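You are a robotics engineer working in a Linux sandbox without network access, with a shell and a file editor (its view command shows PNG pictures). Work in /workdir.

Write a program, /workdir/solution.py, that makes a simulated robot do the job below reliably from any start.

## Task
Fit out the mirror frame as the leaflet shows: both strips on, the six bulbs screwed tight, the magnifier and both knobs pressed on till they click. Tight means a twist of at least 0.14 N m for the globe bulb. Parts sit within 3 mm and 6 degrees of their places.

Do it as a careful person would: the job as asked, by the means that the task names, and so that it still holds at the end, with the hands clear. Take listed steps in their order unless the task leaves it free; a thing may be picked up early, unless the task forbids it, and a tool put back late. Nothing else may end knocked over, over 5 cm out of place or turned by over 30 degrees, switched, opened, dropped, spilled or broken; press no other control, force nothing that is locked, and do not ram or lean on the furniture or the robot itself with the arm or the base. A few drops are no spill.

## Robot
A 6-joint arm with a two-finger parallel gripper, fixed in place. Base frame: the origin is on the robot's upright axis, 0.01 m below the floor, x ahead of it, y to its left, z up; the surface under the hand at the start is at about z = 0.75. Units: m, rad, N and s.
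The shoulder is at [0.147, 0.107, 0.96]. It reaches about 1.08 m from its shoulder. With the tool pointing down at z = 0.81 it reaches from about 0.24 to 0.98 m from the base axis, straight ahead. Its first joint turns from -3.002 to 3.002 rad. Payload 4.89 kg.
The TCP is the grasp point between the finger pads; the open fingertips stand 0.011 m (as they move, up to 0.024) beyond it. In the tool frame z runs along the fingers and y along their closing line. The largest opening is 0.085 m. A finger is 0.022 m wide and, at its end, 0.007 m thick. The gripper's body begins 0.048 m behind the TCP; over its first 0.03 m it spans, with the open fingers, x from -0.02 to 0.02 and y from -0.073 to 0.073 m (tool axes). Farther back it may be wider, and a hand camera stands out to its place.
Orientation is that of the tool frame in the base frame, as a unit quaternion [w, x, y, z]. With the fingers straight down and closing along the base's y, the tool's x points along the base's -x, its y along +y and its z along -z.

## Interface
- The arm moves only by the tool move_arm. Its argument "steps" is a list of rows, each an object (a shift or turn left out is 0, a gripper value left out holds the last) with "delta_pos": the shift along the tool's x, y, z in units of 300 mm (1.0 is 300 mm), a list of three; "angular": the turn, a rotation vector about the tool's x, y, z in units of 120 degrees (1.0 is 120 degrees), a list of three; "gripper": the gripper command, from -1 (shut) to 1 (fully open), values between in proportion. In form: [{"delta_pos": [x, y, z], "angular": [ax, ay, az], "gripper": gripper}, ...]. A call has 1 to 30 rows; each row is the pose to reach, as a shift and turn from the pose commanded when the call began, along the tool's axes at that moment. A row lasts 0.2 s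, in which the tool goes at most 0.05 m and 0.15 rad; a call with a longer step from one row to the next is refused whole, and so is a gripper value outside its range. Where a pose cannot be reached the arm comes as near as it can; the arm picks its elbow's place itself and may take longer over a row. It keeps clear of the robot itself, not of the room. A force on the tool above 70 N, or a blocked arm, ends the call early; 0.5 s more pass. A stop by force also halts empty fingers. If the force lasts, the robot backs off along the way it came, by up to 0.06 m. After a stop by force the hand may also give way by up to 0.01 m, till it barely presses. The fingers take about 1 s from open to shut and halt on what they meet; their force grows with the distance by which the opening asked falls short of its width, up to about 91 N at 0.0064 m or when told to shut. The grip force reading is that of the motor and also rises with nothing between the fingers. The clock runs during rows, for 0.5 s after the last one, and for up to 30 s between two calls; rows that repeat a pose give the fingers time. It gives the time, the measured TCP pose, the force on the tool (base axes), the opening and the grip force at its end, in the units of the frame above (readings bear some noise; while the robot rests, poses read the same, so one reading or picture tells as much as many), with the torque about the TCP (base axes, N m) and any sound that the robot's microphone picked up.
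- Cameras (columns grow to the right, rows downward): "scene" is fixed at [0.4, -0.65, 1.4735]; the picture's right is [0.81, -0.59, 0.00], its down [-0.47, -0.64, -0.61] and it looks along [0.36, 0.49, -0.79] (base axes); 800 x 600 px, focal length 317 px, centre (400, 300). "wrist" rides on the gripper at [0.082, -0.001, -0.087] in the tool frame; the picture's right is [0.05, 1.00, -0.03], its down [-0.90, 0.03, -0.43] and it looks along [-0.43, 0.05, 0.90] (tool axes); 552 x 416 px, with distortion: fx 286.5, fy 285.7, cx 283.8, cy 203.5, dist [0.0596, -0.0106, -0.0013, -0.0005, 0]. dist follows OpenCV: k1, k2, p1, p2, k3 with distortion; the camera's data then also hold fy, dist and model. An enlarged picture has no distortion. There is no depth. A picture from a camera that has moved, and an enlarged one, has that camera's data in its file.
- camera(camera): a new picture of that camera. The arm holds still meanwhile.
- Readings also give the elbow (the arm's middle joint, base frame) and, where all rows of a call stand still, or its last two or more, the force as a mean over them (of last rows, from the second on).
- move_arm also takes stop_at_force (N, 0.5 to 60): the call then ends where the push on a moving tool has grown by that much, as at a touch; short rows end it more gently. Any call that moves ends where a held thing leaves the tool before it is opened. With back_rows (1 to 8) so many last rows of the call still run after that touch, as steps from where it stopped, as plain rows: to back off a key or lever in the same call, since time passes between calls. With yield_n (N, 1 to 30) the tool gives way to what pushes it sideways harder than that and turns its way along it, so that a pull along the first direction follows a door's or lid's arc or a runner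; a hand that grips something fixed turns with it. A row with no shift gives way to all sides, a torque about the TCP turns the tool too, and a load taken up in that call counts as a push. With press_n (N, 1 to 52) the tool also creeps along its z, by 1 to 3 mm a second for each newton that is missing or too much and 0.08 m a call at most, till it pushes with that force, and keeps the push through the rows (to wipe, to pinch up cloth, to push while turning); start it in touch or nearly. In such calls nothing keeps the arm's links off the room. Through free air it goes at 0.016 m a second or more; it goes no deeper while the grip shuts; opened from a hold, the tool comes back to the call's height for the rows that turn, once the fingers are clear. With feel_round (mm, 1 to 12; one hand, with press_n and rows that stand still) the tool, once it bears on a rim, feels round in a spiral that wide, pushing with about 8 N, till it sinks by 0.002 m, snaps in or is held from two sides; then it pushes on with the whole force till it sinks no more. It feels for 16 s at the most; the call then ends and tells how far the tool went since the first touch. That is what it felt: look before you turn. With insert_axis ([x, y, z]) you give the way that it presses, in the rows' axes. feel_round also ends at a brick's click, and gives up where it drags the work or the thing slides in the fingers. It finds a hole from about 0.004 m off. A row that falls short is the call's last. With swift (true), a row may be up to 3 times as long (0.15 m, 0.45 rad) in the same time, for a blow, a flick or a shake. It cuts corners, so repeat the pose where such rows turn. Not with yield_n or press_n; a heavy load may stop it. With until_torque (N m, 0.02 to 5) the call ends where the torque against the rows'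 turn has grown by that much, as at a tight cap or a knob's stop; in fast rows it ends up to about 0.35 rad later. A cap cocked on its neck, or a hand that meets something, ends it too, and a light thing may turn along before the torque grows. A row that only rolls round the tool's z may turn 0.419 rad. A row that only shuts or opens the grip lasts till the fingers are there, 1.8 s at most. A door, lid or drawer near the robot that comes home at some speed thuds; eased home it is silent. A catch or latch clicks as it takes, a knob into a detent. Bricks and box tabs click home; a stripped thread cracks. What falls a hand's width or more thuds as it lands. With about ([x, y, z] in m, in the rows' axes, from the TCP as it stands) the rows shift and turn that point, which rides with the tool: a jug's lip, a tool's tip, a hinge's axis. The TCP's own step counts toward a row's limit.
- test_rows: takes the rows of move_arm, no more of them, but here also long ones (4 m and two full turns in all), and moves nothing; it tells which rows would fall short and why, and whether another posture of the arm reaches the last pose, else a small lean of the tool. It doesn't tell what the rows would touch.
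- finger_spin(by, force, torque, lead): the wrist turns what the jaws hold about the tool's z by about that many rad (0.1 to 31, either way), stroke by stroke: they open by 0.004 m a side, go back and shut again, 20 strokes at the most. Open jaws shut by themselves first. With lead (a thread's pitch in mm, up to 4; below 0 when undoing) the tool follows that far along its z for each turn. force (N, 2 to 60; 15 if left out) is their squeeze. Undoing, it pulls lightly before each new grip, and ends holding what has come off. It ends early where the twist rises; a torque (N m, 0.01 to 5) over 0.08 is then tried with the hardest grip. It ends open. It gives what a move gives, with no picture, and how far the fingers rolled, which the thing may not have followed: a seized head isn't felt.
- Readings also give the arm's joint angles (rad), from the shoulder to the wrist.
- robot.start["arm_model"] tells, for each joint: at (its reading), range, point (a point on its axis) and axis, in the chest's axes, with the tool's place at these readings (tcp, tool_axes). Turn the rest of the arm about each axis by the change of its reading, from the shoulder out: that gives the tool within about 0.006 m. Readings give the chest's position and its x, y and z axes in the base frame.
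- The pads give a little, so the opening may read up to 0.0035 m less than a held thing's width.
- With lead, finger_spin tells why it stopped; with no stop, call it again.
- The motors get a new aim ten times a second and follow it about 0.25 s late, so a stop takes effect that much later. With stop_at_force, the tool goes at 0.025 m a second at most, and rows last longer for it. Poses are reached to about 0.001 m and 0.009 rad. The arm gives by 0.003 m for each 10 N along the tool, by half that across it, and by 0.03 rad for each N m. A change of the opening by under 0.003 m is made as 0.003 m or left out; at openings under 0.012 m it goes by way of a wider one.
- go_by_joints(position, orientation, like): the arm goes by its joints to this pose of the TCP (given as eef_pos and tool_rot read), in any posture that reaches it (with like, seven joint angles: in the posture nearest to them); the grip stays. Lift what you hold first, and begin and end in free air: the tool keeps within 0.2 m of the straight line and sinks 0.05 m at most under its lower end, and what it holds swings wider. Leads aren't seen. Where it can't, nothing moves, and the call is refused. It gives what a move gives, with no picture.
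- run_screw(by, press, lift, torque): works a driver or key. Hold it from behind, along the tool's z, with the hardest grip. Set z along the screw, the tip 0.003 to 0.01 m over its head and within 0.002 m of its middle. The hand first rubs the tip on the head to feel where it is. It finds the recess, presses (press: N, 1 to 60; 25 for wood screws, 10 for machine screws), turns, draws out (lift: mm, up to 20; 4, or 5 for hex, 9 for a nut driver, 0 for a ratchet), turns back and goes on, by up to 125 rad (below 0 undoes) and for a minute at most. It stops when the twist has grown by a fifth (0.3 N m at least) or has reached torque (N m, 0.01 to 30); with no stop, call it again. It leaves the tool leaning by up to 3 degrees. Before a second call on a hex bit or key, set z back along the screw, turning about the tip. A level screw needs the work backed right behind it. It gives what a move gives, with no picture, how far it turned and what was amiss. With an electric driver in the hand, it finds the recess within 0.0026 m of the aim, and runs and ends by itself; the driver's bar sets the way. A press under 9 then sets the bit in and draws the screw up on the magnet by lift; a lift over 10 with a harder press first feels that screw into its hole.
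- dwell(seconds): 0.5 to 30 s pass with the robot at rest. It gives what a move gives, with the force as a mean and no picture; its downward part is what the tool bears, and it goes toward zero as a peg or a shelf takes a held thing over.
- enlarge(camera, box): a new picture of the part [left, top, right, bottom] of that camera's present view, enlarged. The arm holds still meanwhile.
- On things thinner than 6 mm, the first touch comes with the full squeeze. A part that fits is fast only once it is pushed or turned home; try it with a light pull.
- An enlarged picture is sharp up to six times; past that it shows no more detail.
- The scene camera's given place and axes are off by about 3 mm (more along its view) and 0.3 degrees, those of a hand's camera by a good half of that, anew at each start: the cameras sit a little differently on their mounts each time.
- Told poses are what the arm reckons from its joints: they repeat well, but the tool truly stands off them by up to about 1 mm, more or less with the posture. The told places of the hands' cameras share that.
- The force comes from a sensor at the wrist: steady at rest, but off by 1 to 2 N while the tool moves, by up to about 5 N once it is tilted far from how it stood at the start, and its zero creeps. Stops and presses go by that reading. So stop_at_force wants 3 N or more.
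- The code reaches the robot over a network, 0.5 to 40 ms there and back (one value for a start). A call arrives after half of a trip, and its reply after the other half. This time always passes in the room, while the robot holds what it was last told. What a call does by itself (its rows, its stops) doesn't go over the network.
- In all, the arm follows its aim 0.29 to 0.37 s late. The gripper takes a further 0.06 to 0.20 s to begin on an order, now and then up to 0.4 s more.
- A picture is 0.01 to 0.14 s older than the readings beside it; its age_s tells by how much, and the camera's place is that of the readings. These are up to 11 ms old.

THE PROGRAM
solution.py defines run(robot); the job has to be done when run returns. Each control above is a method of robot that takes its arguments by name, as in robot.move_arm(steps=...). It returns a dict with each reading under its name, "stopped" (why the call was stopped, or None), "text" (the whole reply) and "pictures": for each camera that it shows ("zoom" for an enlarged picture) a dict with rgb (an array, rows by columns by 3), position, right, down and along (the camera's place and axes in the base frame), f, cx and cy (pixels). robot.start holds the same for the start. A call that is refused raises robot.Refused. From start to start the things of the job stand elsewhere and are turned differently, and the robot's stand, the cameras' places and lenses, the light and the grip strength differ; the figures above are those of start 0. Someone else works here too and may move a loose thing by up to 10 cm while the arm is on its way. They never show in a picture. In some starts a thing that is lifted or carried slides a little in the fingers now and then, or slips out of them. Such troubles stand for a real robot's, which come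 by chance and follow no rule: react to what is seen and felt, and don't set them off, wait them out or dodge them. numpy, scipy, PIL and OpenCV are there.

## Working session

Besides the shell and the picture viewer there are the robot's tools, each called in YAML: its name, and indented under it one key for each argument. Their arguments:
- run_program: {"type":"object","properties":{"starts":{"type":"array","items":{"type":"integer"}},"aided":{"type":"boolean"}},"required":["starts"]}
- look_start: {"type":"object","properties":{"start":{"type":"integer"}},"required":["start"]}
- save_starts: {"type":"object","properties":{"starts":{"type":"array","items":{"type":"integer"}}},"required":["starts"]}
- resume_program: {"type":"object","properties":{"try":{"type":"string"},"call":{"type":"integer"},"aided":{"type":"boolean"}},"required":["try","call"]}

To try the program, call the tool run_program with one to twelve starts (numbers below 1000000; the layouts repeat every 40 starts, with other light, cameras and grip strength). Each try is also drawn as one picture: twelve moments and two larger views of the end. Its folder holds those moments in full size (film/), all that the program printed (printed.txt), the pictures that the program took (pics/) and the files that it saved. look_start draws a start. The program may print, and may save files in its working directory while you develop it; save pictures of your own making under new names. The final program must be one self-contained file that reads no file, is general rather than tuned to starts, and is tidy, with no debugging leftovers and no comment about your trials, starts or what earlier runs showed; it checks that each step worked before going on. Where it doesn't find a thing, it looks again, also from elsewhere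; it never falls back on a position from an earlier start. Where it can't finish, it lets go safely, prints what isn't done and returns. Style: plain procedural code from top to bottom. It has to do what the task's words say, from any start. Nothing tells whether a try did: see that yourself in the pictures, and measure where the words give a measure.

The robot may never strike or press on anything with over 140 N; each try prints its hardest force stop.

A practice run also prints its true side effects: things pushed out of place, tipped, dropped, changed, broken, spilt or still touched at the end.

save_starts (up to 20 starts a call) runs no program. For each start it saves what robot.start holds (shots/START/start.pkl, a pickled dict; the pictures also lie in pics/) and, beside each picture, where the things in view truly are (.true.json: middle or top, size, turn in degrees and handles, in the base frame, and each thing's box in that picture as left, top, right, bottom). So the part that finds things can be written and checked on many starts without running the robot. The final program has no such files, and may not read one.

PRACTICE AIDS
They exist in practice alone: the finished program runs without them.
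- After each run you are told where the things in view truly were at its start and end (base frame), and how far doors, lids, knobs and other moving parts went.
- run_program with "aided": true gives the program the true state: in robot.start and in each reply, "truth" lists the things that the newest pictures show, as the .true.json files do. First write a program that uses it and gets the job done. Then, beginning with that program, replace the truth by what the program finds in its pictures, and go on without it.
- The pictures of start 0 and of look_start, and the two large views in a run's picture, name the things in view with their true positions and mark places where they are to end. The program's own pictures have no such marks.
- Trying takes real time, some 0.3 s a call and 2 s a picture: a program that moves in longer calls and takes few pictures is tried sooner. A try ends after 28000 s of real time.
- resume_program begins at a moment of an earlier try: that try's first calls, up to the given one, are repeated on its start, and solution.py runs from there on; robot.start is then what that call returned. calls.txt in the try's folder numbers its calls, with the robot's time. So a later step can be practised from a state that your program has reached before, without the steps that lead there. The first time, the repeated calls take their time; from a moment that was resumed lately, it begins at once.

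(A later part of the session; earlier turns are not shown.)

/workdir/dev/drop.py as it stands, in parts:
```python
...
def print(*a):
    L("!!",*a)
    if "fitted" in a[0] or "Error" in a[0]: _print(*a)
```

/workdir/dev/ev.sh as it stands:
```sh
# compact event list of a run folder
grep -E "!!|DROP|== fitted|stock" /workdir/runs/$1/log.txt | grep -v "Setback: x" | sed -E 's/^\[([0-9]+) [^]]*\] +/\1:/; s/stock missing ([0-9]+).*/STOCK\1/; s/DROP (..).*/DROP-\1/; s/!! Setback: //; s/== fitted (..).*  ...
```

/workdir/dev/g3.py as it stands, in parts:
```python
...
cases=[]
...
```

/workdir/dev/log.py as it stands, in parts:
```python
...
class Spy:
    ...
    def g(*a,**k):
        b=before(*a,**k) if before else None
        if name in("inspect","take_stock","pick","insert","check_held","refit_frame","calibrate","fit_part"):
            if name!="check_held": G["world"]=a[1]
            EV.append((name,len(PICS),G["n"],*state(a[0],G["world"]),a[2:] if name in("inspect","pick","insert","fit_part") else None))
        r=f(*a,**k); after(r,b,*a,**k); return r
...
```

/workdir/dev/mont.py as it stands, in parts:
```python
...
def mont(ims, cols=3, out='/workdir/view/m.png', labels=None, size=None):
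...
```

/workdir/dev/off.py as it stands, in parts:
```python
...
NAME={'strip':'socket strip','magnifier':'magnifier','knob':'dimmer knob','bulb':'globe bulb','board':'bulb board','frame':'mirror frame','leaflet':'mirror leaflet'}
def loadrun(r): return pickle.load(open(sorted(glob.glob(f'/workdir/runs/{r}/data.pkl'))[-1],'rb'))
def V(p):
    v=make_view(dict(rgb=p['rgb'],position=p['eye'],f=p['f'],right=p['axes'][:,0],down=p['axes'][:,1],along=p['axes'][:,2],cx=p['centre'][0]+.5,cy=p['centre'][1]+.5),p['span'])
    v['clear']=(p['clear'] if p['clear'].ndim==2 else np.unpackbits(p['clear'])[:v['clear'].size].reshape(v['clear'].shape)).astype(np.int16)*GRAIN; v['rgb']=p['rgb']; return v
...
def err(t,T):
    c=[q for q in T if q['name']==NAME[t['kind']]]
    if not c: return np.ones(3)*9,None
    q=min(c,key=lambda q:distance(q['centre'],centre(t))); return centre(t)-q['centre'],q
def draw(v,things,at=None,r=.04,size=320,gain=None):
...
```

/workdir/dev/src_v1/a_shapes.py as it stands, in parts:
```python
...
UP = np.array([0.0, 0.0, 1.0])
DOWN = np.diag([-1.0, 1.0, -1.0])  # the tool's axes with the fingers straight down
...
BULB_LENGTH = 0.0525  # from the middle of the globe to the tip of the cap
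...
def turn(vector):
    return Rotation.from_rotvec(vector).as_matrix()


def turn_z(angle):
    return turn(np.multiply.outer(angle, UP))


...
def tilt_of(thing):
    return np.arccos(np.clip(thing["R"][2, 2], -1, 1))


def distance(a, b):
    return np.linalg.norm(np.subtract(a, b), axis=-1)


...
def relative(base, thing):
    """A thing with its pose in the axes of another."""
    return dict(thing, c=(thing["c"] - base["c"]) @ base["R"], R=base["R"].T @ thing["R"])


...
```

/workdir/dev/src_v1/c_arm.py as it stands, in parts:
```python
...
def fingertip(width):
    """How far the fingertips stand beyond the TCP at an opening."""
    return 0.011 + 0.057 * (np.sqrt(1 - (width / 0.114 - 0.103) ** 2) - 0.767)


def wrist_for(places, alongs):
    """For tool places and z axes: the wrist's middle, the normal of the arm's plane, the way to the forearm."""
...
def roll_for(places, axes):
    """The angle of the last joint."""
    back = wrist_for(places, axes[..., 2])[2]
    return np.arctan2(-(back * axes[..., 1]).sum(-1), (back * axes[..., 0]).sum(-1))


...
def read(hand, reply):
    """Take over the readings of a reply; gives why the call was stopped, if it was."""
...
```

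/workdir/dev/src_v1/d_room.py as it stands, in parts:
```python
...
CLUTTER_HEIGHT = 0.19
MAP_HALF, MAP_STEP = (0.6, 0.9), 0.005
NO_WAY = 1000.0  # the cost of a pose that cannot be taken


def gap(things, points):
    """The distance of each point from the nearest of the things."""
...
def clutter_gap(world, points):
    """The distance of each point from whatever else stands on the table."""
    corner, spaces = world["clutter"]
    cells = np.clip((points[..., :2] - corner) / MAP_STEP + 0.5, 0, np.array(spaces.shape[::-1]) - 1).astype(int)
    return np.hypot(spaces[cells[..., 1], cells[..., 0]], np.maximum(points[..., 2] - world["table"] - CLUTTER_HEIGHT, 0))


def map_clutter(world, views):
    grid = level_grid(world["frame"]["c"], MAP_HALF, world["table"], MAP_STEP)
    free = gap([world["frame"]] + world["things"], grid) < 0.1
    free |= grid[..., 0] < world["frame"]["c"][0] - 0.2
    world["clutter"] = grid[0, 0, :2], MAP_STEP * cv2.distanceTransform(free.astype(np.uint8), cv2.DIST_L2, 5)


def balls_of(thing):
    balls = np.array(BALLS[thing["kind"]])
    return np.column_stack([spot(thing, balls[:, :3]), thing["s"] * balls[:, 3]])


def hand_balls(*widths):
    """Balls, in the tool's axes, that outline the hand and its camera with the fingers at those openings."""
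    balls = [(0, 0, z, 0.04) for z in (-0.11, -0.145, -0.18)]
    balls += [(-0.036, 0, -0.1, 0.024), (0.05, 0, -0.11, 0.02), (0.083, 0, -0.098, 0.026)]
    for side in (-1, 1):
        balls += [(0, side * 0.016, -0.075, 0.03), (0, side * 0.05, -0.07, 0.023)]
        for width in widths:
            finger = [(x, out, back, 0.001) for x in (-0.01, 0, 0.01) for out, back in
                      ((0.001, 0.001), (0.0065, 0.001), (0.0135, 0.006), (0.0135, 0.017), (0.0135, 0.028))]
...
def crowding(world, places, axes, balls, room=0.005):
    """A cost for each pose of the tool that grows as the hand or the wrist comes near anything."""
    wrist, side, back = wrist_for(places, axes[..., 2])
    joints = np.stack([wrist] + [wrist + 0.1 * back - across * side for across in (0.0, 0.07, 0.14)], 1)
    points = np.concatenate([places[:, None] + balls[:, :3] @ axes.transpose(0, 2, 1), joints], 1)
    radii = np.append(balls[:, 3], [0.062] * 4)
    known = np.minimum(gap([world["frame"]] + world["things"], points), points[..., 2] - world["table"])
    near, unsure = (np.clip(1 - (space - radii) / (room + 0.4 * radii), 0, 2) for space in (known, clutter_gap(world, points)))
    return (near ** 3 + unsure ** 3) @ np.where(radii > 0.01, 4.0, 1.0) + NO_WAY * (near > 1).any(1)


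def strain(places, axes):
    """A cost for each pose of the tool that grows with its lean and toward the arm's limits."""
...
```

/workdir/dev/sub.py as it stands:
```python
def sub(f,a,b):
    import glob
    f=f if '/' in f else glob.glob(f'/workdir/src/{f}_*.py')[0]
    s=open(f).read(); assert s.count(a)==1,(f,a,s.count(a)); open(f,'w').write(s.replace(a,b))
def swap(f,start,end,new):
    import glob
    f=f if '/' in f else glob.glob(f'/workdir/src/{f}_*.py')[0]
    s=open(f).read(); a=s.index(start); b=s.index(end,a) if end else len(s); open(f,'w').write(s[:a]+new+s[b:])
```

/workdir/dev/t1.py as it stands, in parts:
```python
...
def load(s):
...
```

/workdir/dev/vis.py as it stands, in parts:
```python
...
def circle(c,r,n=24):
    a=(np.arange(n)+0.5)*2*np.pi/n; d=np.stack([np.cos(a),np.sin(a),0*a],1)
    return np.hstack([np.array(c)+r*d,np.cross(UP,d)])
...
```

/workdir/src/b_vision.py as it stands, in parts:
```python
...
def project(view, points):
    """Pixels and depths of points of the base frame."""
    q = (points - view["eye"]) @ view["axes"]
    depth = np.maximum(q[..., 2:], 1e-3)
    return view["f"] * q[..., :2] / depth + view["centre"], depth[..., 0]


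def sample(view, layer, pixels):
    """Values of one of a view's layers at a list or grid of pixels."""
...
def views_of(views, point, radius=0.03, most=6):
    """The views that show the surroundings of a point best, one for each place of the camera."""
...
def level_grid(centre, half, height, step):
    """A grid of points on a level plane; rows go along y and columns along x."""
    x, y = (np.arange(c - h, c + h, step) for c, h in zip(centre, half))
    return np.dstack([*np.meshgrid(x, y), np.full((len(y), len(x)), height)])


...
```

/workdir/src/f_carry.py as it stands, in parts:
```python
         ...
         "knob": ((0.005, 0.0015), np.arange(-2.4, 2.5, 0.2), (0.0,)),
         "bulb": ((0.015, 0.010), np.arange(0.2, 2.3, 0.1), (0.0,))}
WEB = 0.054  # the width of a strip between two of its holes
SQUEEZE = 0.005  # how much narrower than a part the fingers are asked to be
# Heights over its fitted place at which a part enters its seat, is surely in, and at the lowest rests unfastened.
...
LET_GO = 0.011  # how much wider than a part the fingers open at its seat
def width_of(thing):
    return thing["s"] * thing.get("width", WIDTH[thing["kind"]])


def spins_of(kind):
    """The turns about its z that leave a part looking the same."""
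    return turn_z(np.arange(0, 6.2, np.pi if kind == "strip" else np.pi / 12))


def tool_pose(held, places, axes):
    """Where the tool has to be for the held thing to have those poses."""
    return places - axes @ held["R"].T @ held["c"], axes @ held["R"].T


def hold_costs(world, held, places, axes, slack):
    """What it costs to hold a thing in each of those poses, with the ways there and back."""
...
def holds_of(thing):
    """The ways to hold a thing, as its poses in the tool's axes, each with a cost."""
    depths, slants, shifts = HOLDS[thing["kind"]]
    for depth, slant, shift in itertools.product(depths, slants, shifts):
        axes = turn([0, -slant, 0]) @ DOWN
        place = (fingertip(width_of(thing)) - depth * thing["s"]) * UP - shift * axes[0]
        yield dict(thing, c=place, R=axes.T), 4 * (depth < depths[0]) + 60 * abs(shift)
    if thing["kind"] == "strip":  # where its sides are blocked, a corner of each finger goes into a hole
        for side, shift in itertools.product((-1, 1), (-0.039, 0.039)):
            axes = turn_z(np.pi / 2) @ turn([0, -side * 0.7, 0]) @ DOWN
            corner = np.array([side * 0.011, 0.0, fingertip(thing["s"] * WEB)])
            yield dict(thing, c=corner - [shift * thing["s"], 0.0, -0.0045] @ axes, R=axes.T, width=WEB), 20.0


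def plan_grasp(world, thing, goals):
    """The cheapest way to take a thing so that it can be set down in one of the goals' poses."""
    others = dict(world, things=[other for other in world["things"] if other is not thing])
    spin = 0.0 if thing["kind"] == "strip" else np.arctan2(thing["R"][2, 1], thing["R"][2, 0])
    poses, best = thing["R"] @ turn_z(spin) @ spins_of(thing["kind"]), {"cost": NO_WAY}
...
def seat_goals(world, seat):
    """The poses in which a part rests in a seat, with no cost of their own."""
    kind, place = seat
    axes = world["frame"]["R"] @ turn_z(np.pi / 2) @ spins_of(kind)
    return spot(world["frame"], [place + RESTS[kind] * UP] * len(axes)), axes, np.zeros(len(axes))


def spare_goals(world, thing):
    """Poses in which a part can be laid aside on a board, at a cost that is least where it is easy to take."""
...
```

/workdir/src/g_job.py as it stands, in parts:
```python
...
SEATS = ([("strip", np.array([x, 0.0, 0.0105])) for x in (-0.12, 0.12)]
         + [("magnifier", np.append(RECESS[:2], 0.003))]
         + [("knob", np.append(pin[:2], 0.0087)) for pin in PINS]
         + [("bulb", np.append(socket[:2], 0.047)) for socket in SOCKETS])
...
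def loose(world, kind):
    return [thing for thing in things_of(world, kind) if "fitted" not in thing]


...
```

```bash
cd /workdir; cat dev/g3.py; ls runs/019_start11 runs/019_start11/film | head -30; sh dev/ev.sh 019_start11; sh dev/ev.sh 019_start1
```

```text
exec(open('dev/off.py').read())
W=pickle.load(open('dev/worlds.pkl','rb'))
cases=[]
for r,call,p in (('019_start8',1400,(.606,.675)),('019_start11',960,(.546,-.14)),('019_start14',829,(.755,.123))):
    w=[e for e in W[r]['ev'] if e[2]>=call][0][4]; w['setbacks']=0
    cases.append((r,w,min(loose(w,'bulb'),key=lambda t:distance(t['c'][:2],p))))
for n in (12,24):
  spins_of=lambda kind:turn_z(np.arange(0, 6.2, np.pi if kind == "strip" else np.pi / n))
  for dep in (.006,.004):
    HOLDS['bulb']=((.015,.01,dep),)+HOLDS['bulb'][1:]
    for r,w,t in cases:
        out=[]
        for g in (seat_goals(w,SEATS[-1]),spare_goals(w,t)):
            t0=time.time(); p=plan_grasp(w,t,g); out.append(f"{p['cost']:.1f} {time.time()-t0:.1f}s")
        print(n,dep,r,out)
runs/019_start11:
calls.txt
data.pkl
film
film.png
log.txt
pics
printed.txt
solution.py

runs/019_start11/film:
00_0s.png
01_50s.png
02_117s.png
03_184s.png
04_269s.png
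05_424s.png
06_590s.png
07_860s.png
08_1009s.png
09_1245s.png
10_1454s.png
11_1744s.png
96:STOCK0 113:DROP-st 146:DROP-st 193:=stT 212:aside-st 229:DROP-st 276:=stT 293:DROP-ma 329:DROP-ma 355:=maT 373:DROP-kn 407:DROP-kn 445:aside-kn 482:=knT 500:aside-kn 517:DROP-kn 554:aside-kn 594:=knT 611:DROP-bu 663:=buT 680:DROP-bu 731:=buT 748:DROP-bu 799:=buT 832:bulb does not sit in its seat. 872:=buT 891:aside-bu 924:=buT 931:no bulb could be taken. 946:no bulb could be taken. 961:no bulb could be taken. 976:no bulb could be taken. 991:no bulb could be taken. 1006:no bulb could be taken. 1021:no bulb could be taken. 1036:no bulb could be taken. 1036:=buF 1038:!! Not fitted: bulb. 
96:STOCK0 114:DROP-st 149:DROP-st 197:=stT 213:DROP-st 260:=stT 276:DROP-ma 309:DROP-ma 365:=maT 381:DROP-kn 416:DROP-kn 474:=knT 490:DROP-kn 549:=knT 565:DROP-bu 612:=buT 629:DROP-bu 678:=buT 696:DROP-bu 747:=buT 779:=buT 799:frame is not where it was. 805:aside-bu 847:frame is not where it was. 853:aside-bu 881:frame is not where it was. 887:aside-bu 966:bulb did not go into its seat. 973:aside-bu 1027:=buT 1059:=buT 1061:!! The mirror is fitted out. 
```

View /workdir/start0/pics/000_scene.png

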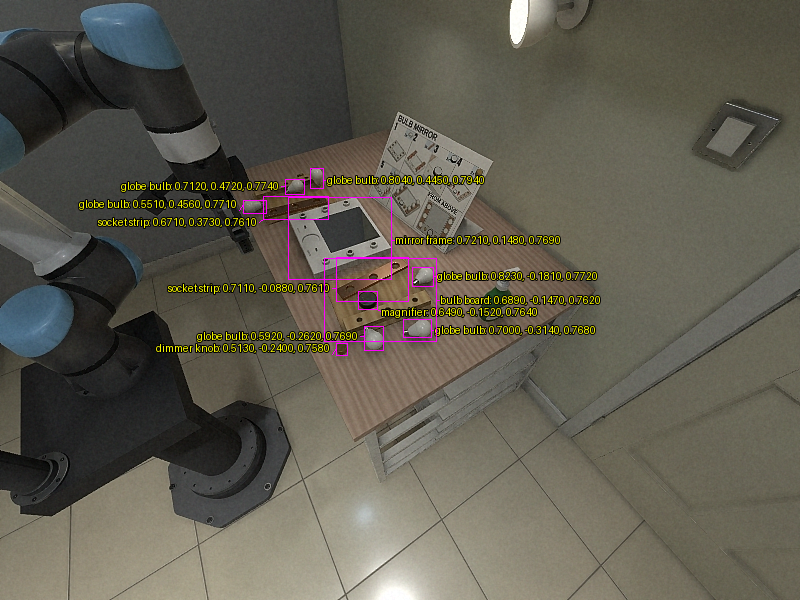

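```bash
cd /workdir && export OMP_NUM_THREADS=1 OPENBLAS_NUM_THREADS=1 && cat dev/mont.py && cat > dev/k1.py <<'E'
exec(open('dev/off.py').read())
ims=[]
for r,call,p in (('019_start8',1400,(.606,.675)),('019_start11',960,(.546,-.14)),('019_start14',829,(.755,.123))):
    d=loadrun(r)
    e=[e for e in d['ev'] if e[2]>=call][0]; w=e[4]
    t=min(loose(w,'bulb'),key=lambda t:distance(t['c'][:2],p))
    print(r,t['c'],np.degrees(tilt_of(t)),t['R'][:,2],w['table'])
    vs=[V(p) for p in d['pics'][max(0,e[1]-12):e[1]+3]]
    for v in views_of(vs,t['c'],.03,3): ims.append(draw(v,[],t['c'],.09,300))
    del d
mont(ims,3)
E
python3 dev/k1.py
```

```text
import sys, pickle, numpy as np, cv2
def mont(ims, cols=3, out='/workdir/view/m.png', labels=None, size=None):
    if size: ims=[cv2.resize(i,size,interpolation=cv2.INTER_AREA) for i in ims]
    ims=[np.dstack([i]*3) if i.ndim==2 else i for i in ims]
    h=max(i.shape[0] for i in ims); w=max(i.shape[1] for i in ims)
    rows=-(-len(ims)//cols); m=np.zeros((rows*h,cols*w,3),np.uint8)
    for k,i in enumerate(ims):
        y,x=k//cols*h,k%cols*w
        m[y:y+i.shape[0],x:x+i.shape[1]]=np.clip(i,0,255)
        if labels: cv2.putText(m,str(labels[k]),(x+4,y+16),0,0.5,(255,255,0),1)
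    cv2.imwrite(out,m[...,::-1])
if __name__=='__main__':
    P=pickle.load(open(sys.argv[1],'rb'))
    idx=[int(a) for a in sys.argv[3:]] or range(len(P))
    mont([P[i]['rgb'] for i in idx],int(sys.argv[2]),labels=[f"{i} {P[i].get('tag')}" for i in idx])
019_start8 [0.606 0.674 0.764] 78.25294149112479 [-0.781  0.59   0.204] 0.7414537848542275
019_start11 [ 0.535 -0.13   0.759] 70.59140826427756 [-0.691  0.642  0.332] 0.738614723484347
019_start14 [0.755 0.123 0.761] 69.99422599503664 [0.872 0.349 0.342] 0.7360940302200052
```

View /workdir/view/m.png

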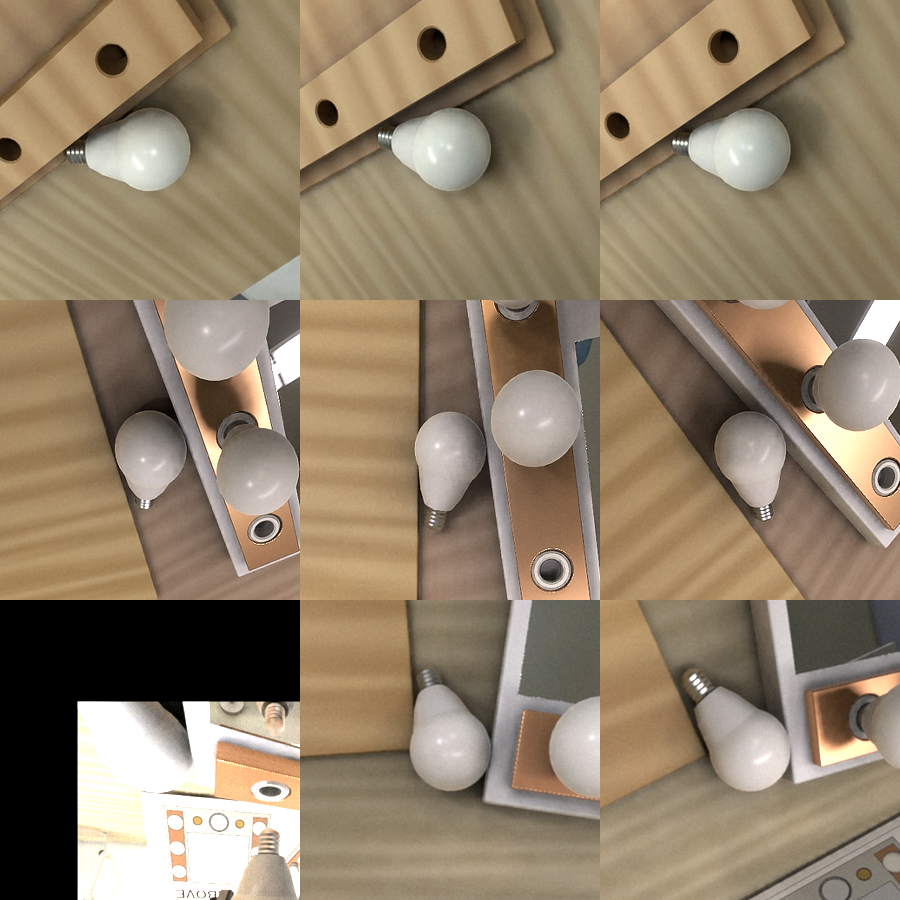

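```bash
cd /workdir && export OMP_NUM_THREADS=1 OPENBLAS_NUM_THREADS=1 && cat dev/data.py | head -30 && cat > dev/k2.py <<'E'
exec(open('dev/off.py').read())
W=pickle.load(open('dev/worlds.pkl','rb'))
print({q['name'] for r in W for q in W[r]['truth']})
print([q for q in W['019_start8']['truth'] if q['name'] not in NAME.values()][:2])
for r in W:
    T=[q for q in W[r]['truth'] if q['name'] not in NAME.values()]
    out=[]
    for e in W[r]['ev']:
        if e[0]=='pick':
            p=e[5][0]; place,axes=tool_pose(p['held'],p['thing']['c'],p['axes']); balls=hand_balls(.085)
            wrist,side,back=wrist_for(place,axes[:,2])
            P=np.vstack([place+balls[:,:3]@axes.T,wrist]+[wrist+.1*back-a*side for a in(0,.07,.14)]); rad=np.append(balls[:,3],[.062]*4)
            out.append((min([(np.linalg.norm(np.maximum(abs(P-q['centre'])-np.array(q['size'])/2,0),axis=1)-rad).min() for q in T]+[9]),(clutter_gap(e[4],P)-rad).min()))
    w=[e for e in W[r]['ev'] if e[0]=='pick'][0][4]
    print(r,'true',np.sort([o[0] for o in out])[:3],'unk',np.sort([o[1] for o in out])[:3],'edge gap',np.array([gap([w['frame']]+w['things'],np.array([*q['centre'][:2],w['table']]))-max(q['size'][:2])/2 for q in T]))
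E
python3 dev/k2.py; grep -h -B1 "inserted" runs/01[469]_*/log.txt | grep touch | awk -F'[][]' '{print $4}' | awk '{print $3}' | sort -n | tr '\n' ' '
```

```text
import pickle, json, glob, numpy as np
STARTS=[s for s in range(20) if s!=6]
def survey(s): return pickle.load(open(glob.glob(f'/workdir/runs/00[45]_start{s}/pics.pkl')[0],'rb'))
def truth(s, P=None):
    th=list((P or survey(s))[0]['all'])
    for c in ['scene','wrist']: th+=json.load(open(f'/workdir/shots/{s}/pics/000_{c}.true.json'))['things']
    out=[]
    for t in th:
        if not any(o['name']==t['name'] and np.linalg.norm(np.subtract(o['centre'],t['centre']))<0.02 for o in out): out.append(t)
    return out
{'mirror leaflet', 'ribbed beaker', 'bulb board', 'dimmer knob', 'globe bulb', 'magnifier', 'soap dispenser', 'socket strip', 'mirror frame', 'micellar water bottle', 'water jug'}
[{'name': 'micellar water bottle', 'centre': [0.888, 0.532, 0.809], 'size': [0.048, 0.048, 0.136], 'yaw': -35.0, 'tilt': 0, 'foot_top_z': [0.741, 0.877]}]
014_start0 true [0.066 0.107 0.207] unk [0.019 0.027 0.038] edge gap [0.115]
014_start13 true [0.062 0.135 0.188] unk [0.006 0.008 0.023] edge gap [0.1]
014_start15 true [0.051 0.052 0.105] unk [0.013 0.024 0.074] edge gap [0.109 0.112 0.102]
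014_start7 true [0.079 0.084 0.183] unk [0.015 0.024 0.029] edge gap [0.114]
016_start10 true [0.047 0.156 0.181] unk [0.018 0.023 0.047] edge gap [0.11]
016_start3 true [0.06  0.149 0.166] unk [0.015 0.016 0.03 ] edge gap [0.111]
016_start4 true [0.069 0.221 0.229] unk [-0.019  0.016  0.046] edge gap [0.096]
016_start5 true [0.271 0.35  0.395] unk [0.012 0.023 0.029] edge gap [0.141]
016_start9 true [0.196 0.322] unk [0.132 0.177] edge gap [0.057 0.102]
019_start1 true [9 9 9] unk [0.019 0.028 0.042] edge gap []
019_start11 true [0.01  0.064 0.072] unk [0.021 0.022 0.032] edge gap [0.124 0.15  0.054]
019_start12 true [0.049 0.114 0.187] unk [-0.019  0.022  0.023] edge gap [0.096 0.119]
019_start14 true [-0.     0.009  0.059] unk [0.019 0.022 0.031] edge gap [0.099 0.101 0.134]
019_start2 true [0.001 0.049 0.063] unk [-0.001  0.017  0.031] edge gap [0.091 0.123]
019_start8 true [-0.008 -0.007 -0.007] unk [0.009 0.039 0.067] edge gap [0.065]
-0. 0.3 0.4 0.4 0.5 0.5 0.5 0.5 0.5 0.6 0.6 0.7 0.7 0.7 0.8 0.8 0.8 0.8 0.8 0.9 0.9 0.9 0.9 1. 1. 1. 1. 1. 1. 1. 1. 1. 1.1 1.1 1.1 1.1 1.1 1.1 1.2 1.2 1.2 1.2 1.2 1.3 1.3 1.3 1.3 1.3 1.3 1.4 1.5 1.5 1.5 1.5 1.6 1.6 1.6 1.6 1.7 1.7 1.7 1.7 1.7 1.7 1.8 1.8 1.9 1.9 1.9 1.9 2. 2. 2. 2.1 2.1 2.2 2.2 2.2 2.2 2.2 2.3 2.7 2.7 2.8 2.8 2.9 2.9 2.9 3. 3. 3. 3. 3. 3.1 3.1 3.1 3.2 3.3 3.3 3.3 3.3 3.3 3.4 3.4 3.5 3.6 3.6 3.6 3.7 3.7 3.8 3.9 3.9 4.1 4.1 4.1 4.3 4.3 4.3 4.3 4.3 4.4 4.5 4.6 4.6 4.7 4.7 4.8 4.8 4.8 4.9 5. 5.1 5.1 5.1 5.2 5.3 5.4 5.4 5.6 5.7 5.8 5.8 5.9 5.9 6. 6.1 6.5 6.6 7.3 7.6 7.8 8.2 
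```

```bash
cd /workdir && export OMP_NUM_THREADS=1 OPENBLAS_NUM_THREADS=1 && cat > dev/k2.py <<'E'
exec(open('dev/off.py').read())
W=pickle.load(open('dev/worlds.pkl','rb'))
for r in W:
    T=[q for q in W[r]['truth'] if q['name'] not in NAME.values()]
    for e in W[r]['ev']:
        if e[0]=='pick' and T:
            p=e[5][0]; place,axes=tool_pose(p['held'],p['thing']['c'],p['axes']); balls=hand_balls(.085)
            wrist,side,back=wrist_for(place,axes[:,2])
            P=np.vstack([place+balls[:,:3]@axes.T,wrist]+[wrist+.1*back-a*side for a in(0,.07,.14)]); rad=np.append(balls[:,3],[.062]*4)
            for q in T:
                d=P-q['centre']; g=np.hypot(np.maximum(np.hypot(d[:,0],d[:,1])-max(q['size'][:2])/2,0),np.maximum(d[:,2]-q['size'][2]/2,0))-rad
                if g.min()<.04: print(r,e[2],p['thing']['kind'],p['thing']['c'],'orig',np.linalg.norm(err(p['thing'],W[r]['truth'])[0]).round(3),q['name'],q['centre'],q['size'],g.min().round(3),g.argmin()-len(g),f"cost {p['cost']:.1f}", (clutter_gap(e[4],P)-rad).min().round(3))
E
python3 dev/k2.py
```

```text
019_start11 601 bulb [ 0.531 -0.343  0.797] orig 0.001 ribbed beaker [0.708, -0.33, 0.814] [0.077, 0.075, 0.15] 0.011 -41 cost 0.2 0.032
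019_start14 1378 bulb [0.839 0.748 0.821] orig 0.192 ribbed beaker [0.727, 0.821, 0.811] [0.077, 0.075, 0.15] 0.023 -5 cost 17.9 0.022
019_start14 1378 bulb [0.839 0.748 0.821] orig 0.192 micellar water bottle [0.839, 0.748, 0.804] [0.048, 0.048, 0.136] 0.018 -15 cost 17.9 0.022
019_start14 1403 bulb [0.828 0.736 0.776] orig 0.187 ribbed beaker [0.727, 0.821, 0.811] [0.077, 0.075, 0.15] 0.021 -41 cost 11.1 0.031
019_start14 1403 bulb [0.828 0.736 0.776] orig 0.187 micellar water bottle [0.839, 0.748, 0.804] [0.048, 0.048, 0.136] 0.002 -10 cost 11.1 0.031
019_start2 902 bulb [ 0.962 -0.21   0.773] orig 0.167 water jug [1.037, -0.247, 0.834] [0.14, 0.095, 0.168] 0.001 -10 cost 57.6 -0.001
019_start8 811 bulb [0.888 0.532 0.827] orig 0.157 micellar water bottle [0.888, 0.532, 0.809] [0.048, 0.048, 0.136] -0.002 -40 cost 1.1 0.08
019_start8 828 bulb [0.889 0.532 0.827] orig 0.158 micellar water bottle [0.888, 0.532, 0.809] [0.048, 0.048, 0.136] -0.003 -40 cost 1.7 0.069
019_start8 845 bulb [0.888 0.532 0.827] orig 0.157 micellar water bottle [0.888, 0.532, 0.809] [0.048, 0.048, 0.136] -0.002 -22 cost 1.9 0.07
```

```bash
cd /workdir && export OMP_NUM_THREADS=1 OPENBLAS_NUM_THREADS=1 && cat > dev/k3.py <<'E'
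# cache table-plane samples of the first survey
exec(open('dev/off.py').read())
W=pickle.load(open('dev/worlds.pkl','rb')); out={}
for r in W:
    d=loadrun(r); ev=d['ev']; i=[k for k,e in enumerate(ev) if e[0]=='take_stock'][0]
    pickle.dump(dict(pics=d['pics'][ev[i][1]:ev[i+1][1]],world=ev[i+1][4],truth=d['truth']),open(f'dev/survey_{r}.pkl','wb')); del d
E
python3 dev/k3.py; cat > dev/k4.py <<'E'
exec(open('dev/off.py').read())
ims=[]
for f in sorted(glob.glob('dev/survey_*.pkl')):
    d=pickle.load(open(f,'rb')); world=d['world']; views=[V(p) for p in d['pics']]
    grid = level_grid(world["frame"]["c"], MAP_HALF, world["table"], MAP_STEP)
    space=gap([world["frame"]] + world["things"], grid)
    bare,seen=np.zeros((2,)+space.shape); rgb=0
    for v in views:
        px=project(v,grid)[0]; clear=sample(v,'clear',px)>.99; tone=sample(v,'small',px)
        ref=clear&(space>.015)&(space<.07)
        if ref.sum()<300: continue
        z=(tone-np.median(tone[ref],axis=0))/[.45,.2,.15]
        bare+=clear*(np.linalg.norm(z,axis=2)<1); seen+=clear
    sh=bare/np.maximum(seen,1)
    im=np.dstack([sh*255]*3).astype(np.uint8); im[(space<.1)&(space>.03)&(sh<.25)]=(255,0,0); im[abs(space-.1)<.003]=(0,120,255)
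    for q in d['truth']:
        if q['name'] not in NAME.values():
            c=(np.array(q['centre'][:2])-grid[0,0,:2])/MAP_STEP; cv2.circle(im,(int(c[0]),int(c[1])),int(min(q['size'][:2])/2/MAP_STEP)+2,(0,255,0),1)
    ims.append(im[:,30:-20].transpose(1,0,2)[::-1,::-1])
mont(ims,3)
E
python3 dev/k4.py
```

```text
(no output)
```

View /workdir/view/m.png

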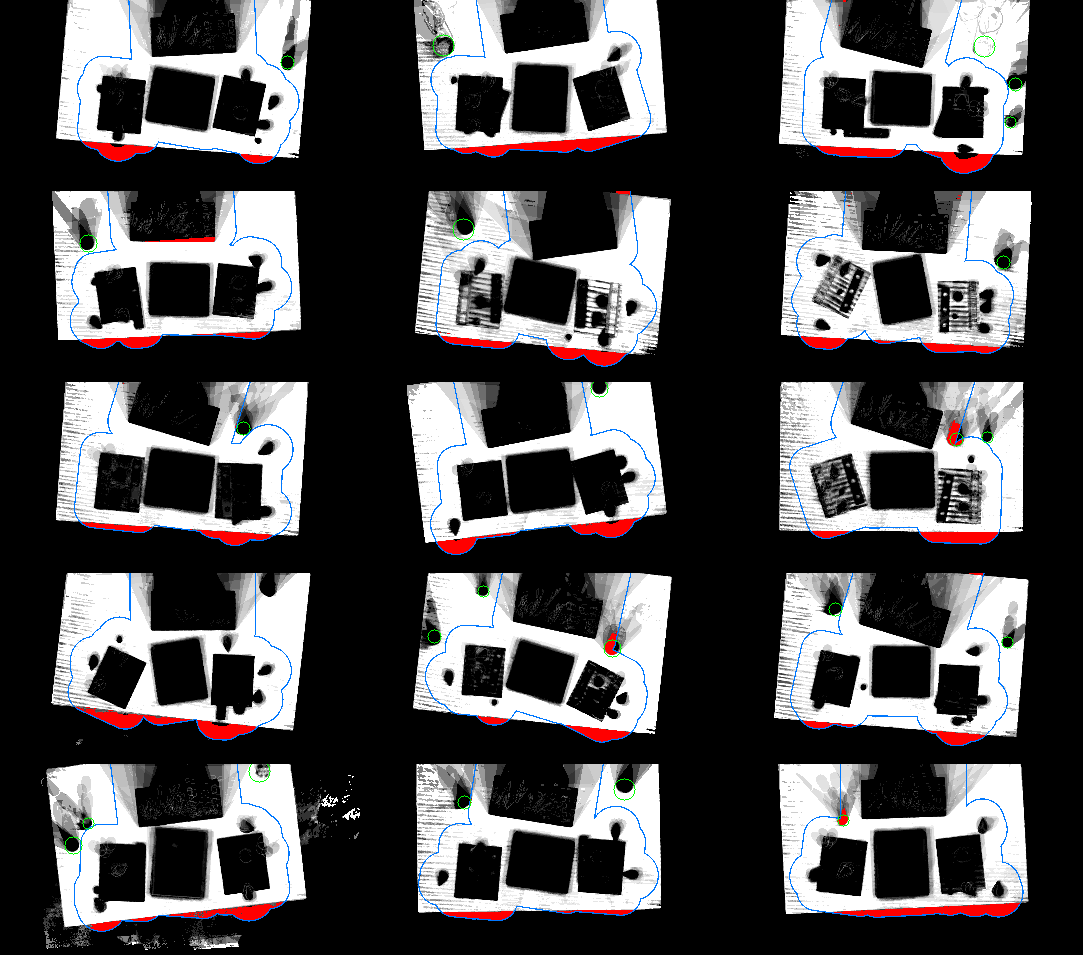

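```bash
cd /workdir && export OMP_NUM_THREADS=1 OPENBLAS_NUM_THREADS=1 && cp -r src dev/src_v2 && cat > /tmp/p.py <<'E'
exec(open('dev/sub.py').read())
swap('d','def map_clutter','def balls_of','''def map_clutter(world, views):
    """Note where other things may stand: where the table doesn't look bare, and anywhere far from the kit."""
    grid = level_grid(world["frame"]["c"], MAP_HALF, world["table"], MAP_STEP)
    space = gap([world["frame"]] + world["things"], grid)
    votes = np.zeros(space.shape)
    for view in views:
        pixels = project(view, grid)[0]
        clear, tone = sample(view, "clear", pixels) > 0.99, sample(view, "small", pixels) / TABLE_TONES
        beside = clear & (space > 0.015) & (space < 0.07)
        if beside.sum() > 300:
            votes += clear * ((distance(tone, np.median(tone[beside], axis=0)) < 1) - 0.35)
    bare, patch = np.uint8((votes > 0) | (space < 0.03)), np.ones((5, 5), np.uint8)
    rim = max(cv2.findContours(bare, cv2.RETR_EXTERNAL, cv2.CHAIN_APPROX_SIMPLE)[0], key=cv2.contourArea)
    covered = cv2.fillConvexPoly(0 * bare, cv2.convexHull(rim), 1) > bare
    covered = cv2.dilate(cv2.erode(np.uint8(covered), patch), patch, iterations=2)
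    free = ((space < 0.1) & (covered == 0)) | (grid[..., 0] < world["frame"]["c"][0] - 0.2)
    world["clutter"] = grid[0, 0, :2], MAP_STEP * cv2.distanceTransform(np.uint8(free), cv2.DIST_L2, 5)


''')
sub('d','MAP_HALF, MAP_STEP = (0.6, 0.9), 0.005\n','MAP_HALF, MAP_STEP = (0.6, 0.9), 0.005\nTABLE_TONES = (0.45, 0.2, 0.15)  # how much the bare table varies in brightness, warmth and redness\n')
sub('d','''    near, unsure = (np.clip(1 - (space - radii) / (room + 0.4 * radii), 0, 2) for space in (known, clutter_gap(world, points)))
    return (near ** 3 + unsure ** 3) @ np.where(radii > 0.01, 4.0, 1.0) + NO_WAY * (near > 1).any(1)
''','''    near, unsure = (np.clip(1 - (space - radii) / (room + 0.4 * radii), 0, 2) ** 3 @ np.where(radii > 0.01, 4.0, 1.0)
                    for space in (known, clutter_gap(world, points)))
    return near + 30 * np.log1p(unsure / 30) + NO_WAY * (known < radii).any(1)
''')
# holds
sub('f','"bulb": ((0.015, 0.010), np','"bulb": ((0.015, 0.010, 0.005), np')
sub('f','''WEB = 0.054  # the width of a strip between two of its holes
''','''WEB, CAP = 0.054, 0.0136  # the widths of a strip between two of its holes and of a bulb's cap
''')
sub('f','4 * (depth < depths[0]) + 60','4 * depths.index(depth) ** 2 + 60')
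sub('f','''R=axes.T, width=WEB), 20.0
''','''R=axes.T, width=WEB), 20.0
    if thing["kind"] == "bulb":  # where its globe is hemmed in, it is lifted out by the cap
        for slant in (1.24, 1.5):
            axes = turn([0, -slant, 0]) @ DOWN
            place = (fingertip(thing["s"] * CAP) - 0.0035) * UP + thing["s"] * BULB_LENGTH * axes[2]
            yield dict(thing, c=place, R=axes.T, width=CAP), 10.0
''')
E
python3 /tmp/p.py; cat > dev/k4.py <<'E'
exec(open('dev/off.py').read())
ims=[]
for f in sorted(glob.glob('dev/survey_*.pkl')):
    d=pickle.load(open(f,'rb')); world=d['world']; views=[V(p) for p in d['pics']]
    old=world['clutter'][1]>0; t0=time.time(); map_clutter(world,views); new=world['clutter'][1]>0
    im=np.dstack([old*255,new*255,new*255]).astype(np.uint8)
    for q in d['truth']:
        if q['name'] not in NAME.values():
            c=(np.array(q['centre'][:2])-world['clutter'][0])/MAP_STEP; cv2.circle(im,(int(c[0]),int(c[1])),int(min(q['size'][:2])/2/MAP_STEP),(0,255,0),1)
    ims.append(im[20:-20,50:-50].transpose(1,0,2)[::-1,::-1])
print(time.time()-t0); mont(ims,3)
E
python3 dev/k4.py; sed -i '/^for n in/,$d' dev/g3.py; cat >> dev/g3.py <<'E'
for r,w,t in cases:
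    out=[]
    for g in (seat_goals(w,SEATS[-1]),spare_goals(w,t)):
        t0=time.time(); p=plan_grasp(w,t,g); out.append(f"{p['cost']:.1f} {p.get('held',{}).get('width')} {time.time()-t0:.1f}s")
    print(r,out)
E
python3 dev/g3.py
```

```text
0.3524339199066162
019_start8 ['23.8 None 0.3s', '25.5 None 0.3s']
019_start11 ['1000.0 None 0.3s', '1000.0 None 0.2s']
019_start14 ['19.2 None 0.3s', '22.2 None 0.4s']
```

View /workdir/view/m.png

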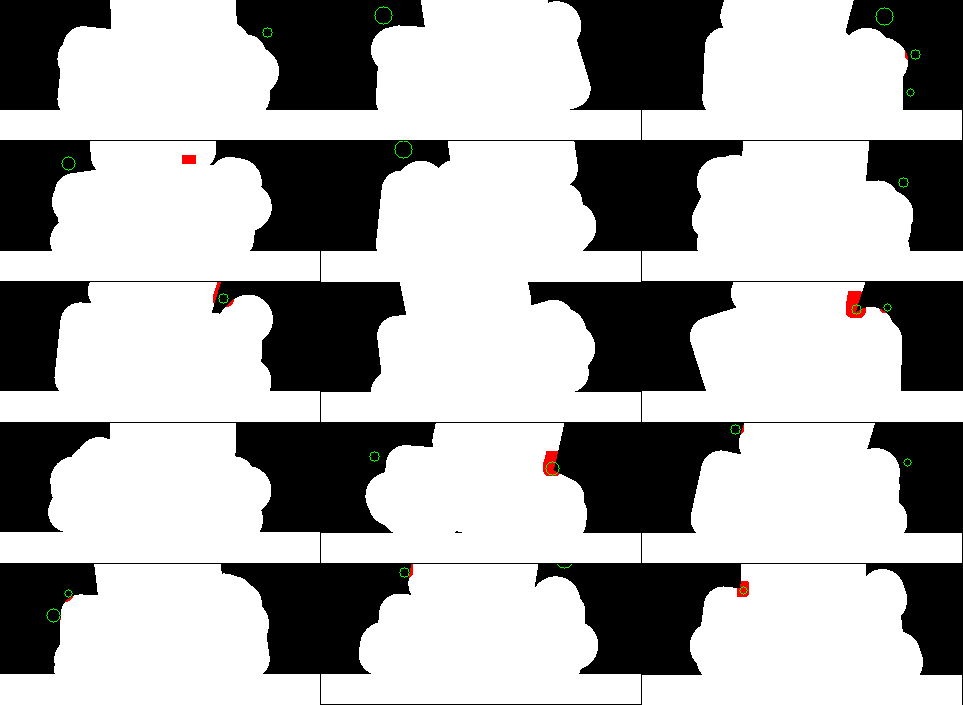

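```bash
cd /workdir && export OMP_NUM_THREADS=1 OPENBLAS_NUM_THREADS=1 && sed '/^for r,w,t in cases/,$d' dev/g3.py > dev/k5.py && cat >> dev/k5.py <<'E'
r,w,t=cases[1]
others=[w['frame']]+[o for o in w['things'] if o is not t]
print(relative(w['frame'],t)['c']/t['s'],relative(w['frame'],t)['R'][:,2])
spin=np.arctan2(t["R"][2, 1], t["R"][2, 0]); poses=t['R']@turn_z(spin)@spins_of('bulb')
for held,c in list(holds_of(t))[-2:]:
    print('goal',(hold_costs(dict(w,things=others[1:]),held,*spare_goals(w,t)[:2],LET_GO)).min())
    P,A=tool_pose(held,t['c'],poses); balls=hand_balls(width_of(held),width_of(held)+.008)
    for p,a,s in zip(P,A,strain(P,A)):
        if a[2,2]>-.8: continue
        pts=p+balls[:,:3]@a.T; G=np.array([gap([o],pts)-balls[:,3] for o in others]+[pts[:,2]-w['table']-balls[:,3]])
        print(a[:,2],round(s,1),round(float(roll_for(p,a)),2),[((others+[{'kind':'table'}])[i]['kind'],G[i].min().round(4),balls[G[i].argmin()]) for i in range(len(G)) if G[i].min()<.001])
E
python3 dev/k5.py
```

```text
[ 0.173 -0.005 -0.003] [-0.42  -0.845  0.332]
goal 1.7802452352460592
[ 0.347  0.323 -0.88 ] 1006.5 -3.03 [('board', np.float64(-0.001), array([-0.01 ,  0.02 ,  0.018,  0.001])), ('table', np.float64(-0.0073), array([0.01 , 0.017, 0.023, 0.001]))]
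[ 0.169  0.178 -0.97 ] 1005.2 -2.99 [('board', np.float64(-0.001), array([-0.01 ,  0.02 ,  0.018,  0.001])), ('table', np.float64(-0.0033), array([0.01 , 0.017, 0.023, 0.001]))]
[-0.006  0.005 -1.   ] 1004.1 -2.96 [('board', np.float64(-0.001), array([0.   , 0.013, 0.023, 0.001])), ('table', np.float64(0.0007), array([ 0.01 , -0.007,  0.023,  0.001]))]
[-0.164 -0.181 -0.97 ] 3.4 -2.92 [('board', np.float64(-0.001), array([0.01 , 0.011, 0.023, 0.001])), ('table', np.float64(-0.0033), array([ 0.01 , -0.017,  0.023,  0.001]))]
[-0.297 -0.37  -0.88 ] 2.8 -2.87 [('frame', np.float64(-0.0072), array([ 0.   , -0.03 , -0.026,  0.014])), ('board', np.float64(0.0001), array([0.01 , 0.007, 0.023, 0.001])), ('strip', np.float64(-0.0089), array([ 0.   , -0.03 , -0.026,  0.014])), ('table', np.float64(-0.0073), array([ 0.01 , -0.017,  0.023,  0.001]))]
goal 5.431228129392695
[ 0.178  0.515 -0.838] 1009.0 3.11 [('board', np.float64(-0.001), array([-0.01 ,  0.02 ,  0.018,  0.001])), ('table', np.float64(-0.0094), array([0.01 , 0.017, 0.023, 0.001]))]
[-0.01   0.362 -0.932] 1007.7 -3.08 [('board', np.float64(-0.001), array([-0.01 ,  0.02 ,  0.018,  0.001])), ('table', np.float64(-0.0057), array([0.01 , 0.017, 0.023, 0.001]))]
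[-0.194  0.18  -0.964] 1004.9 -2.98 [('board', np.float64(-0.001), array([0.   , 0.013, 0.023, 0.001])), ('table', np.float64(-0.0018), array([ 0.01 , -0.007,  0.023,  0.001]))]
[-0.361 -0.017 -0.932] 3.0 -2.89 [('board', np.float64(-0.001), array([0.01 , 0.007, 0.023, 0.001])), ('table', np.float64(-0.0057), array([ 0.01 , -0.017,  0.023,  0.001]))]
[-0.501 -0.216 -0.838] 1.8 -2.79 [('frame', np.float64(-0.0091), array([ 0.   , -0.03 , -0.026,  0.014])), ('board', np.float64(-0.001), array([0.01 , 0.007, 0.023, 0.001])), ('strip', np.float64(-0.0046), array([ 0.   , -0.03 , -0.026,  0.014])), ('table', np.float64(-0.0094), array([ 0.01 , -0.017,  0.023,  0.001]))]
```

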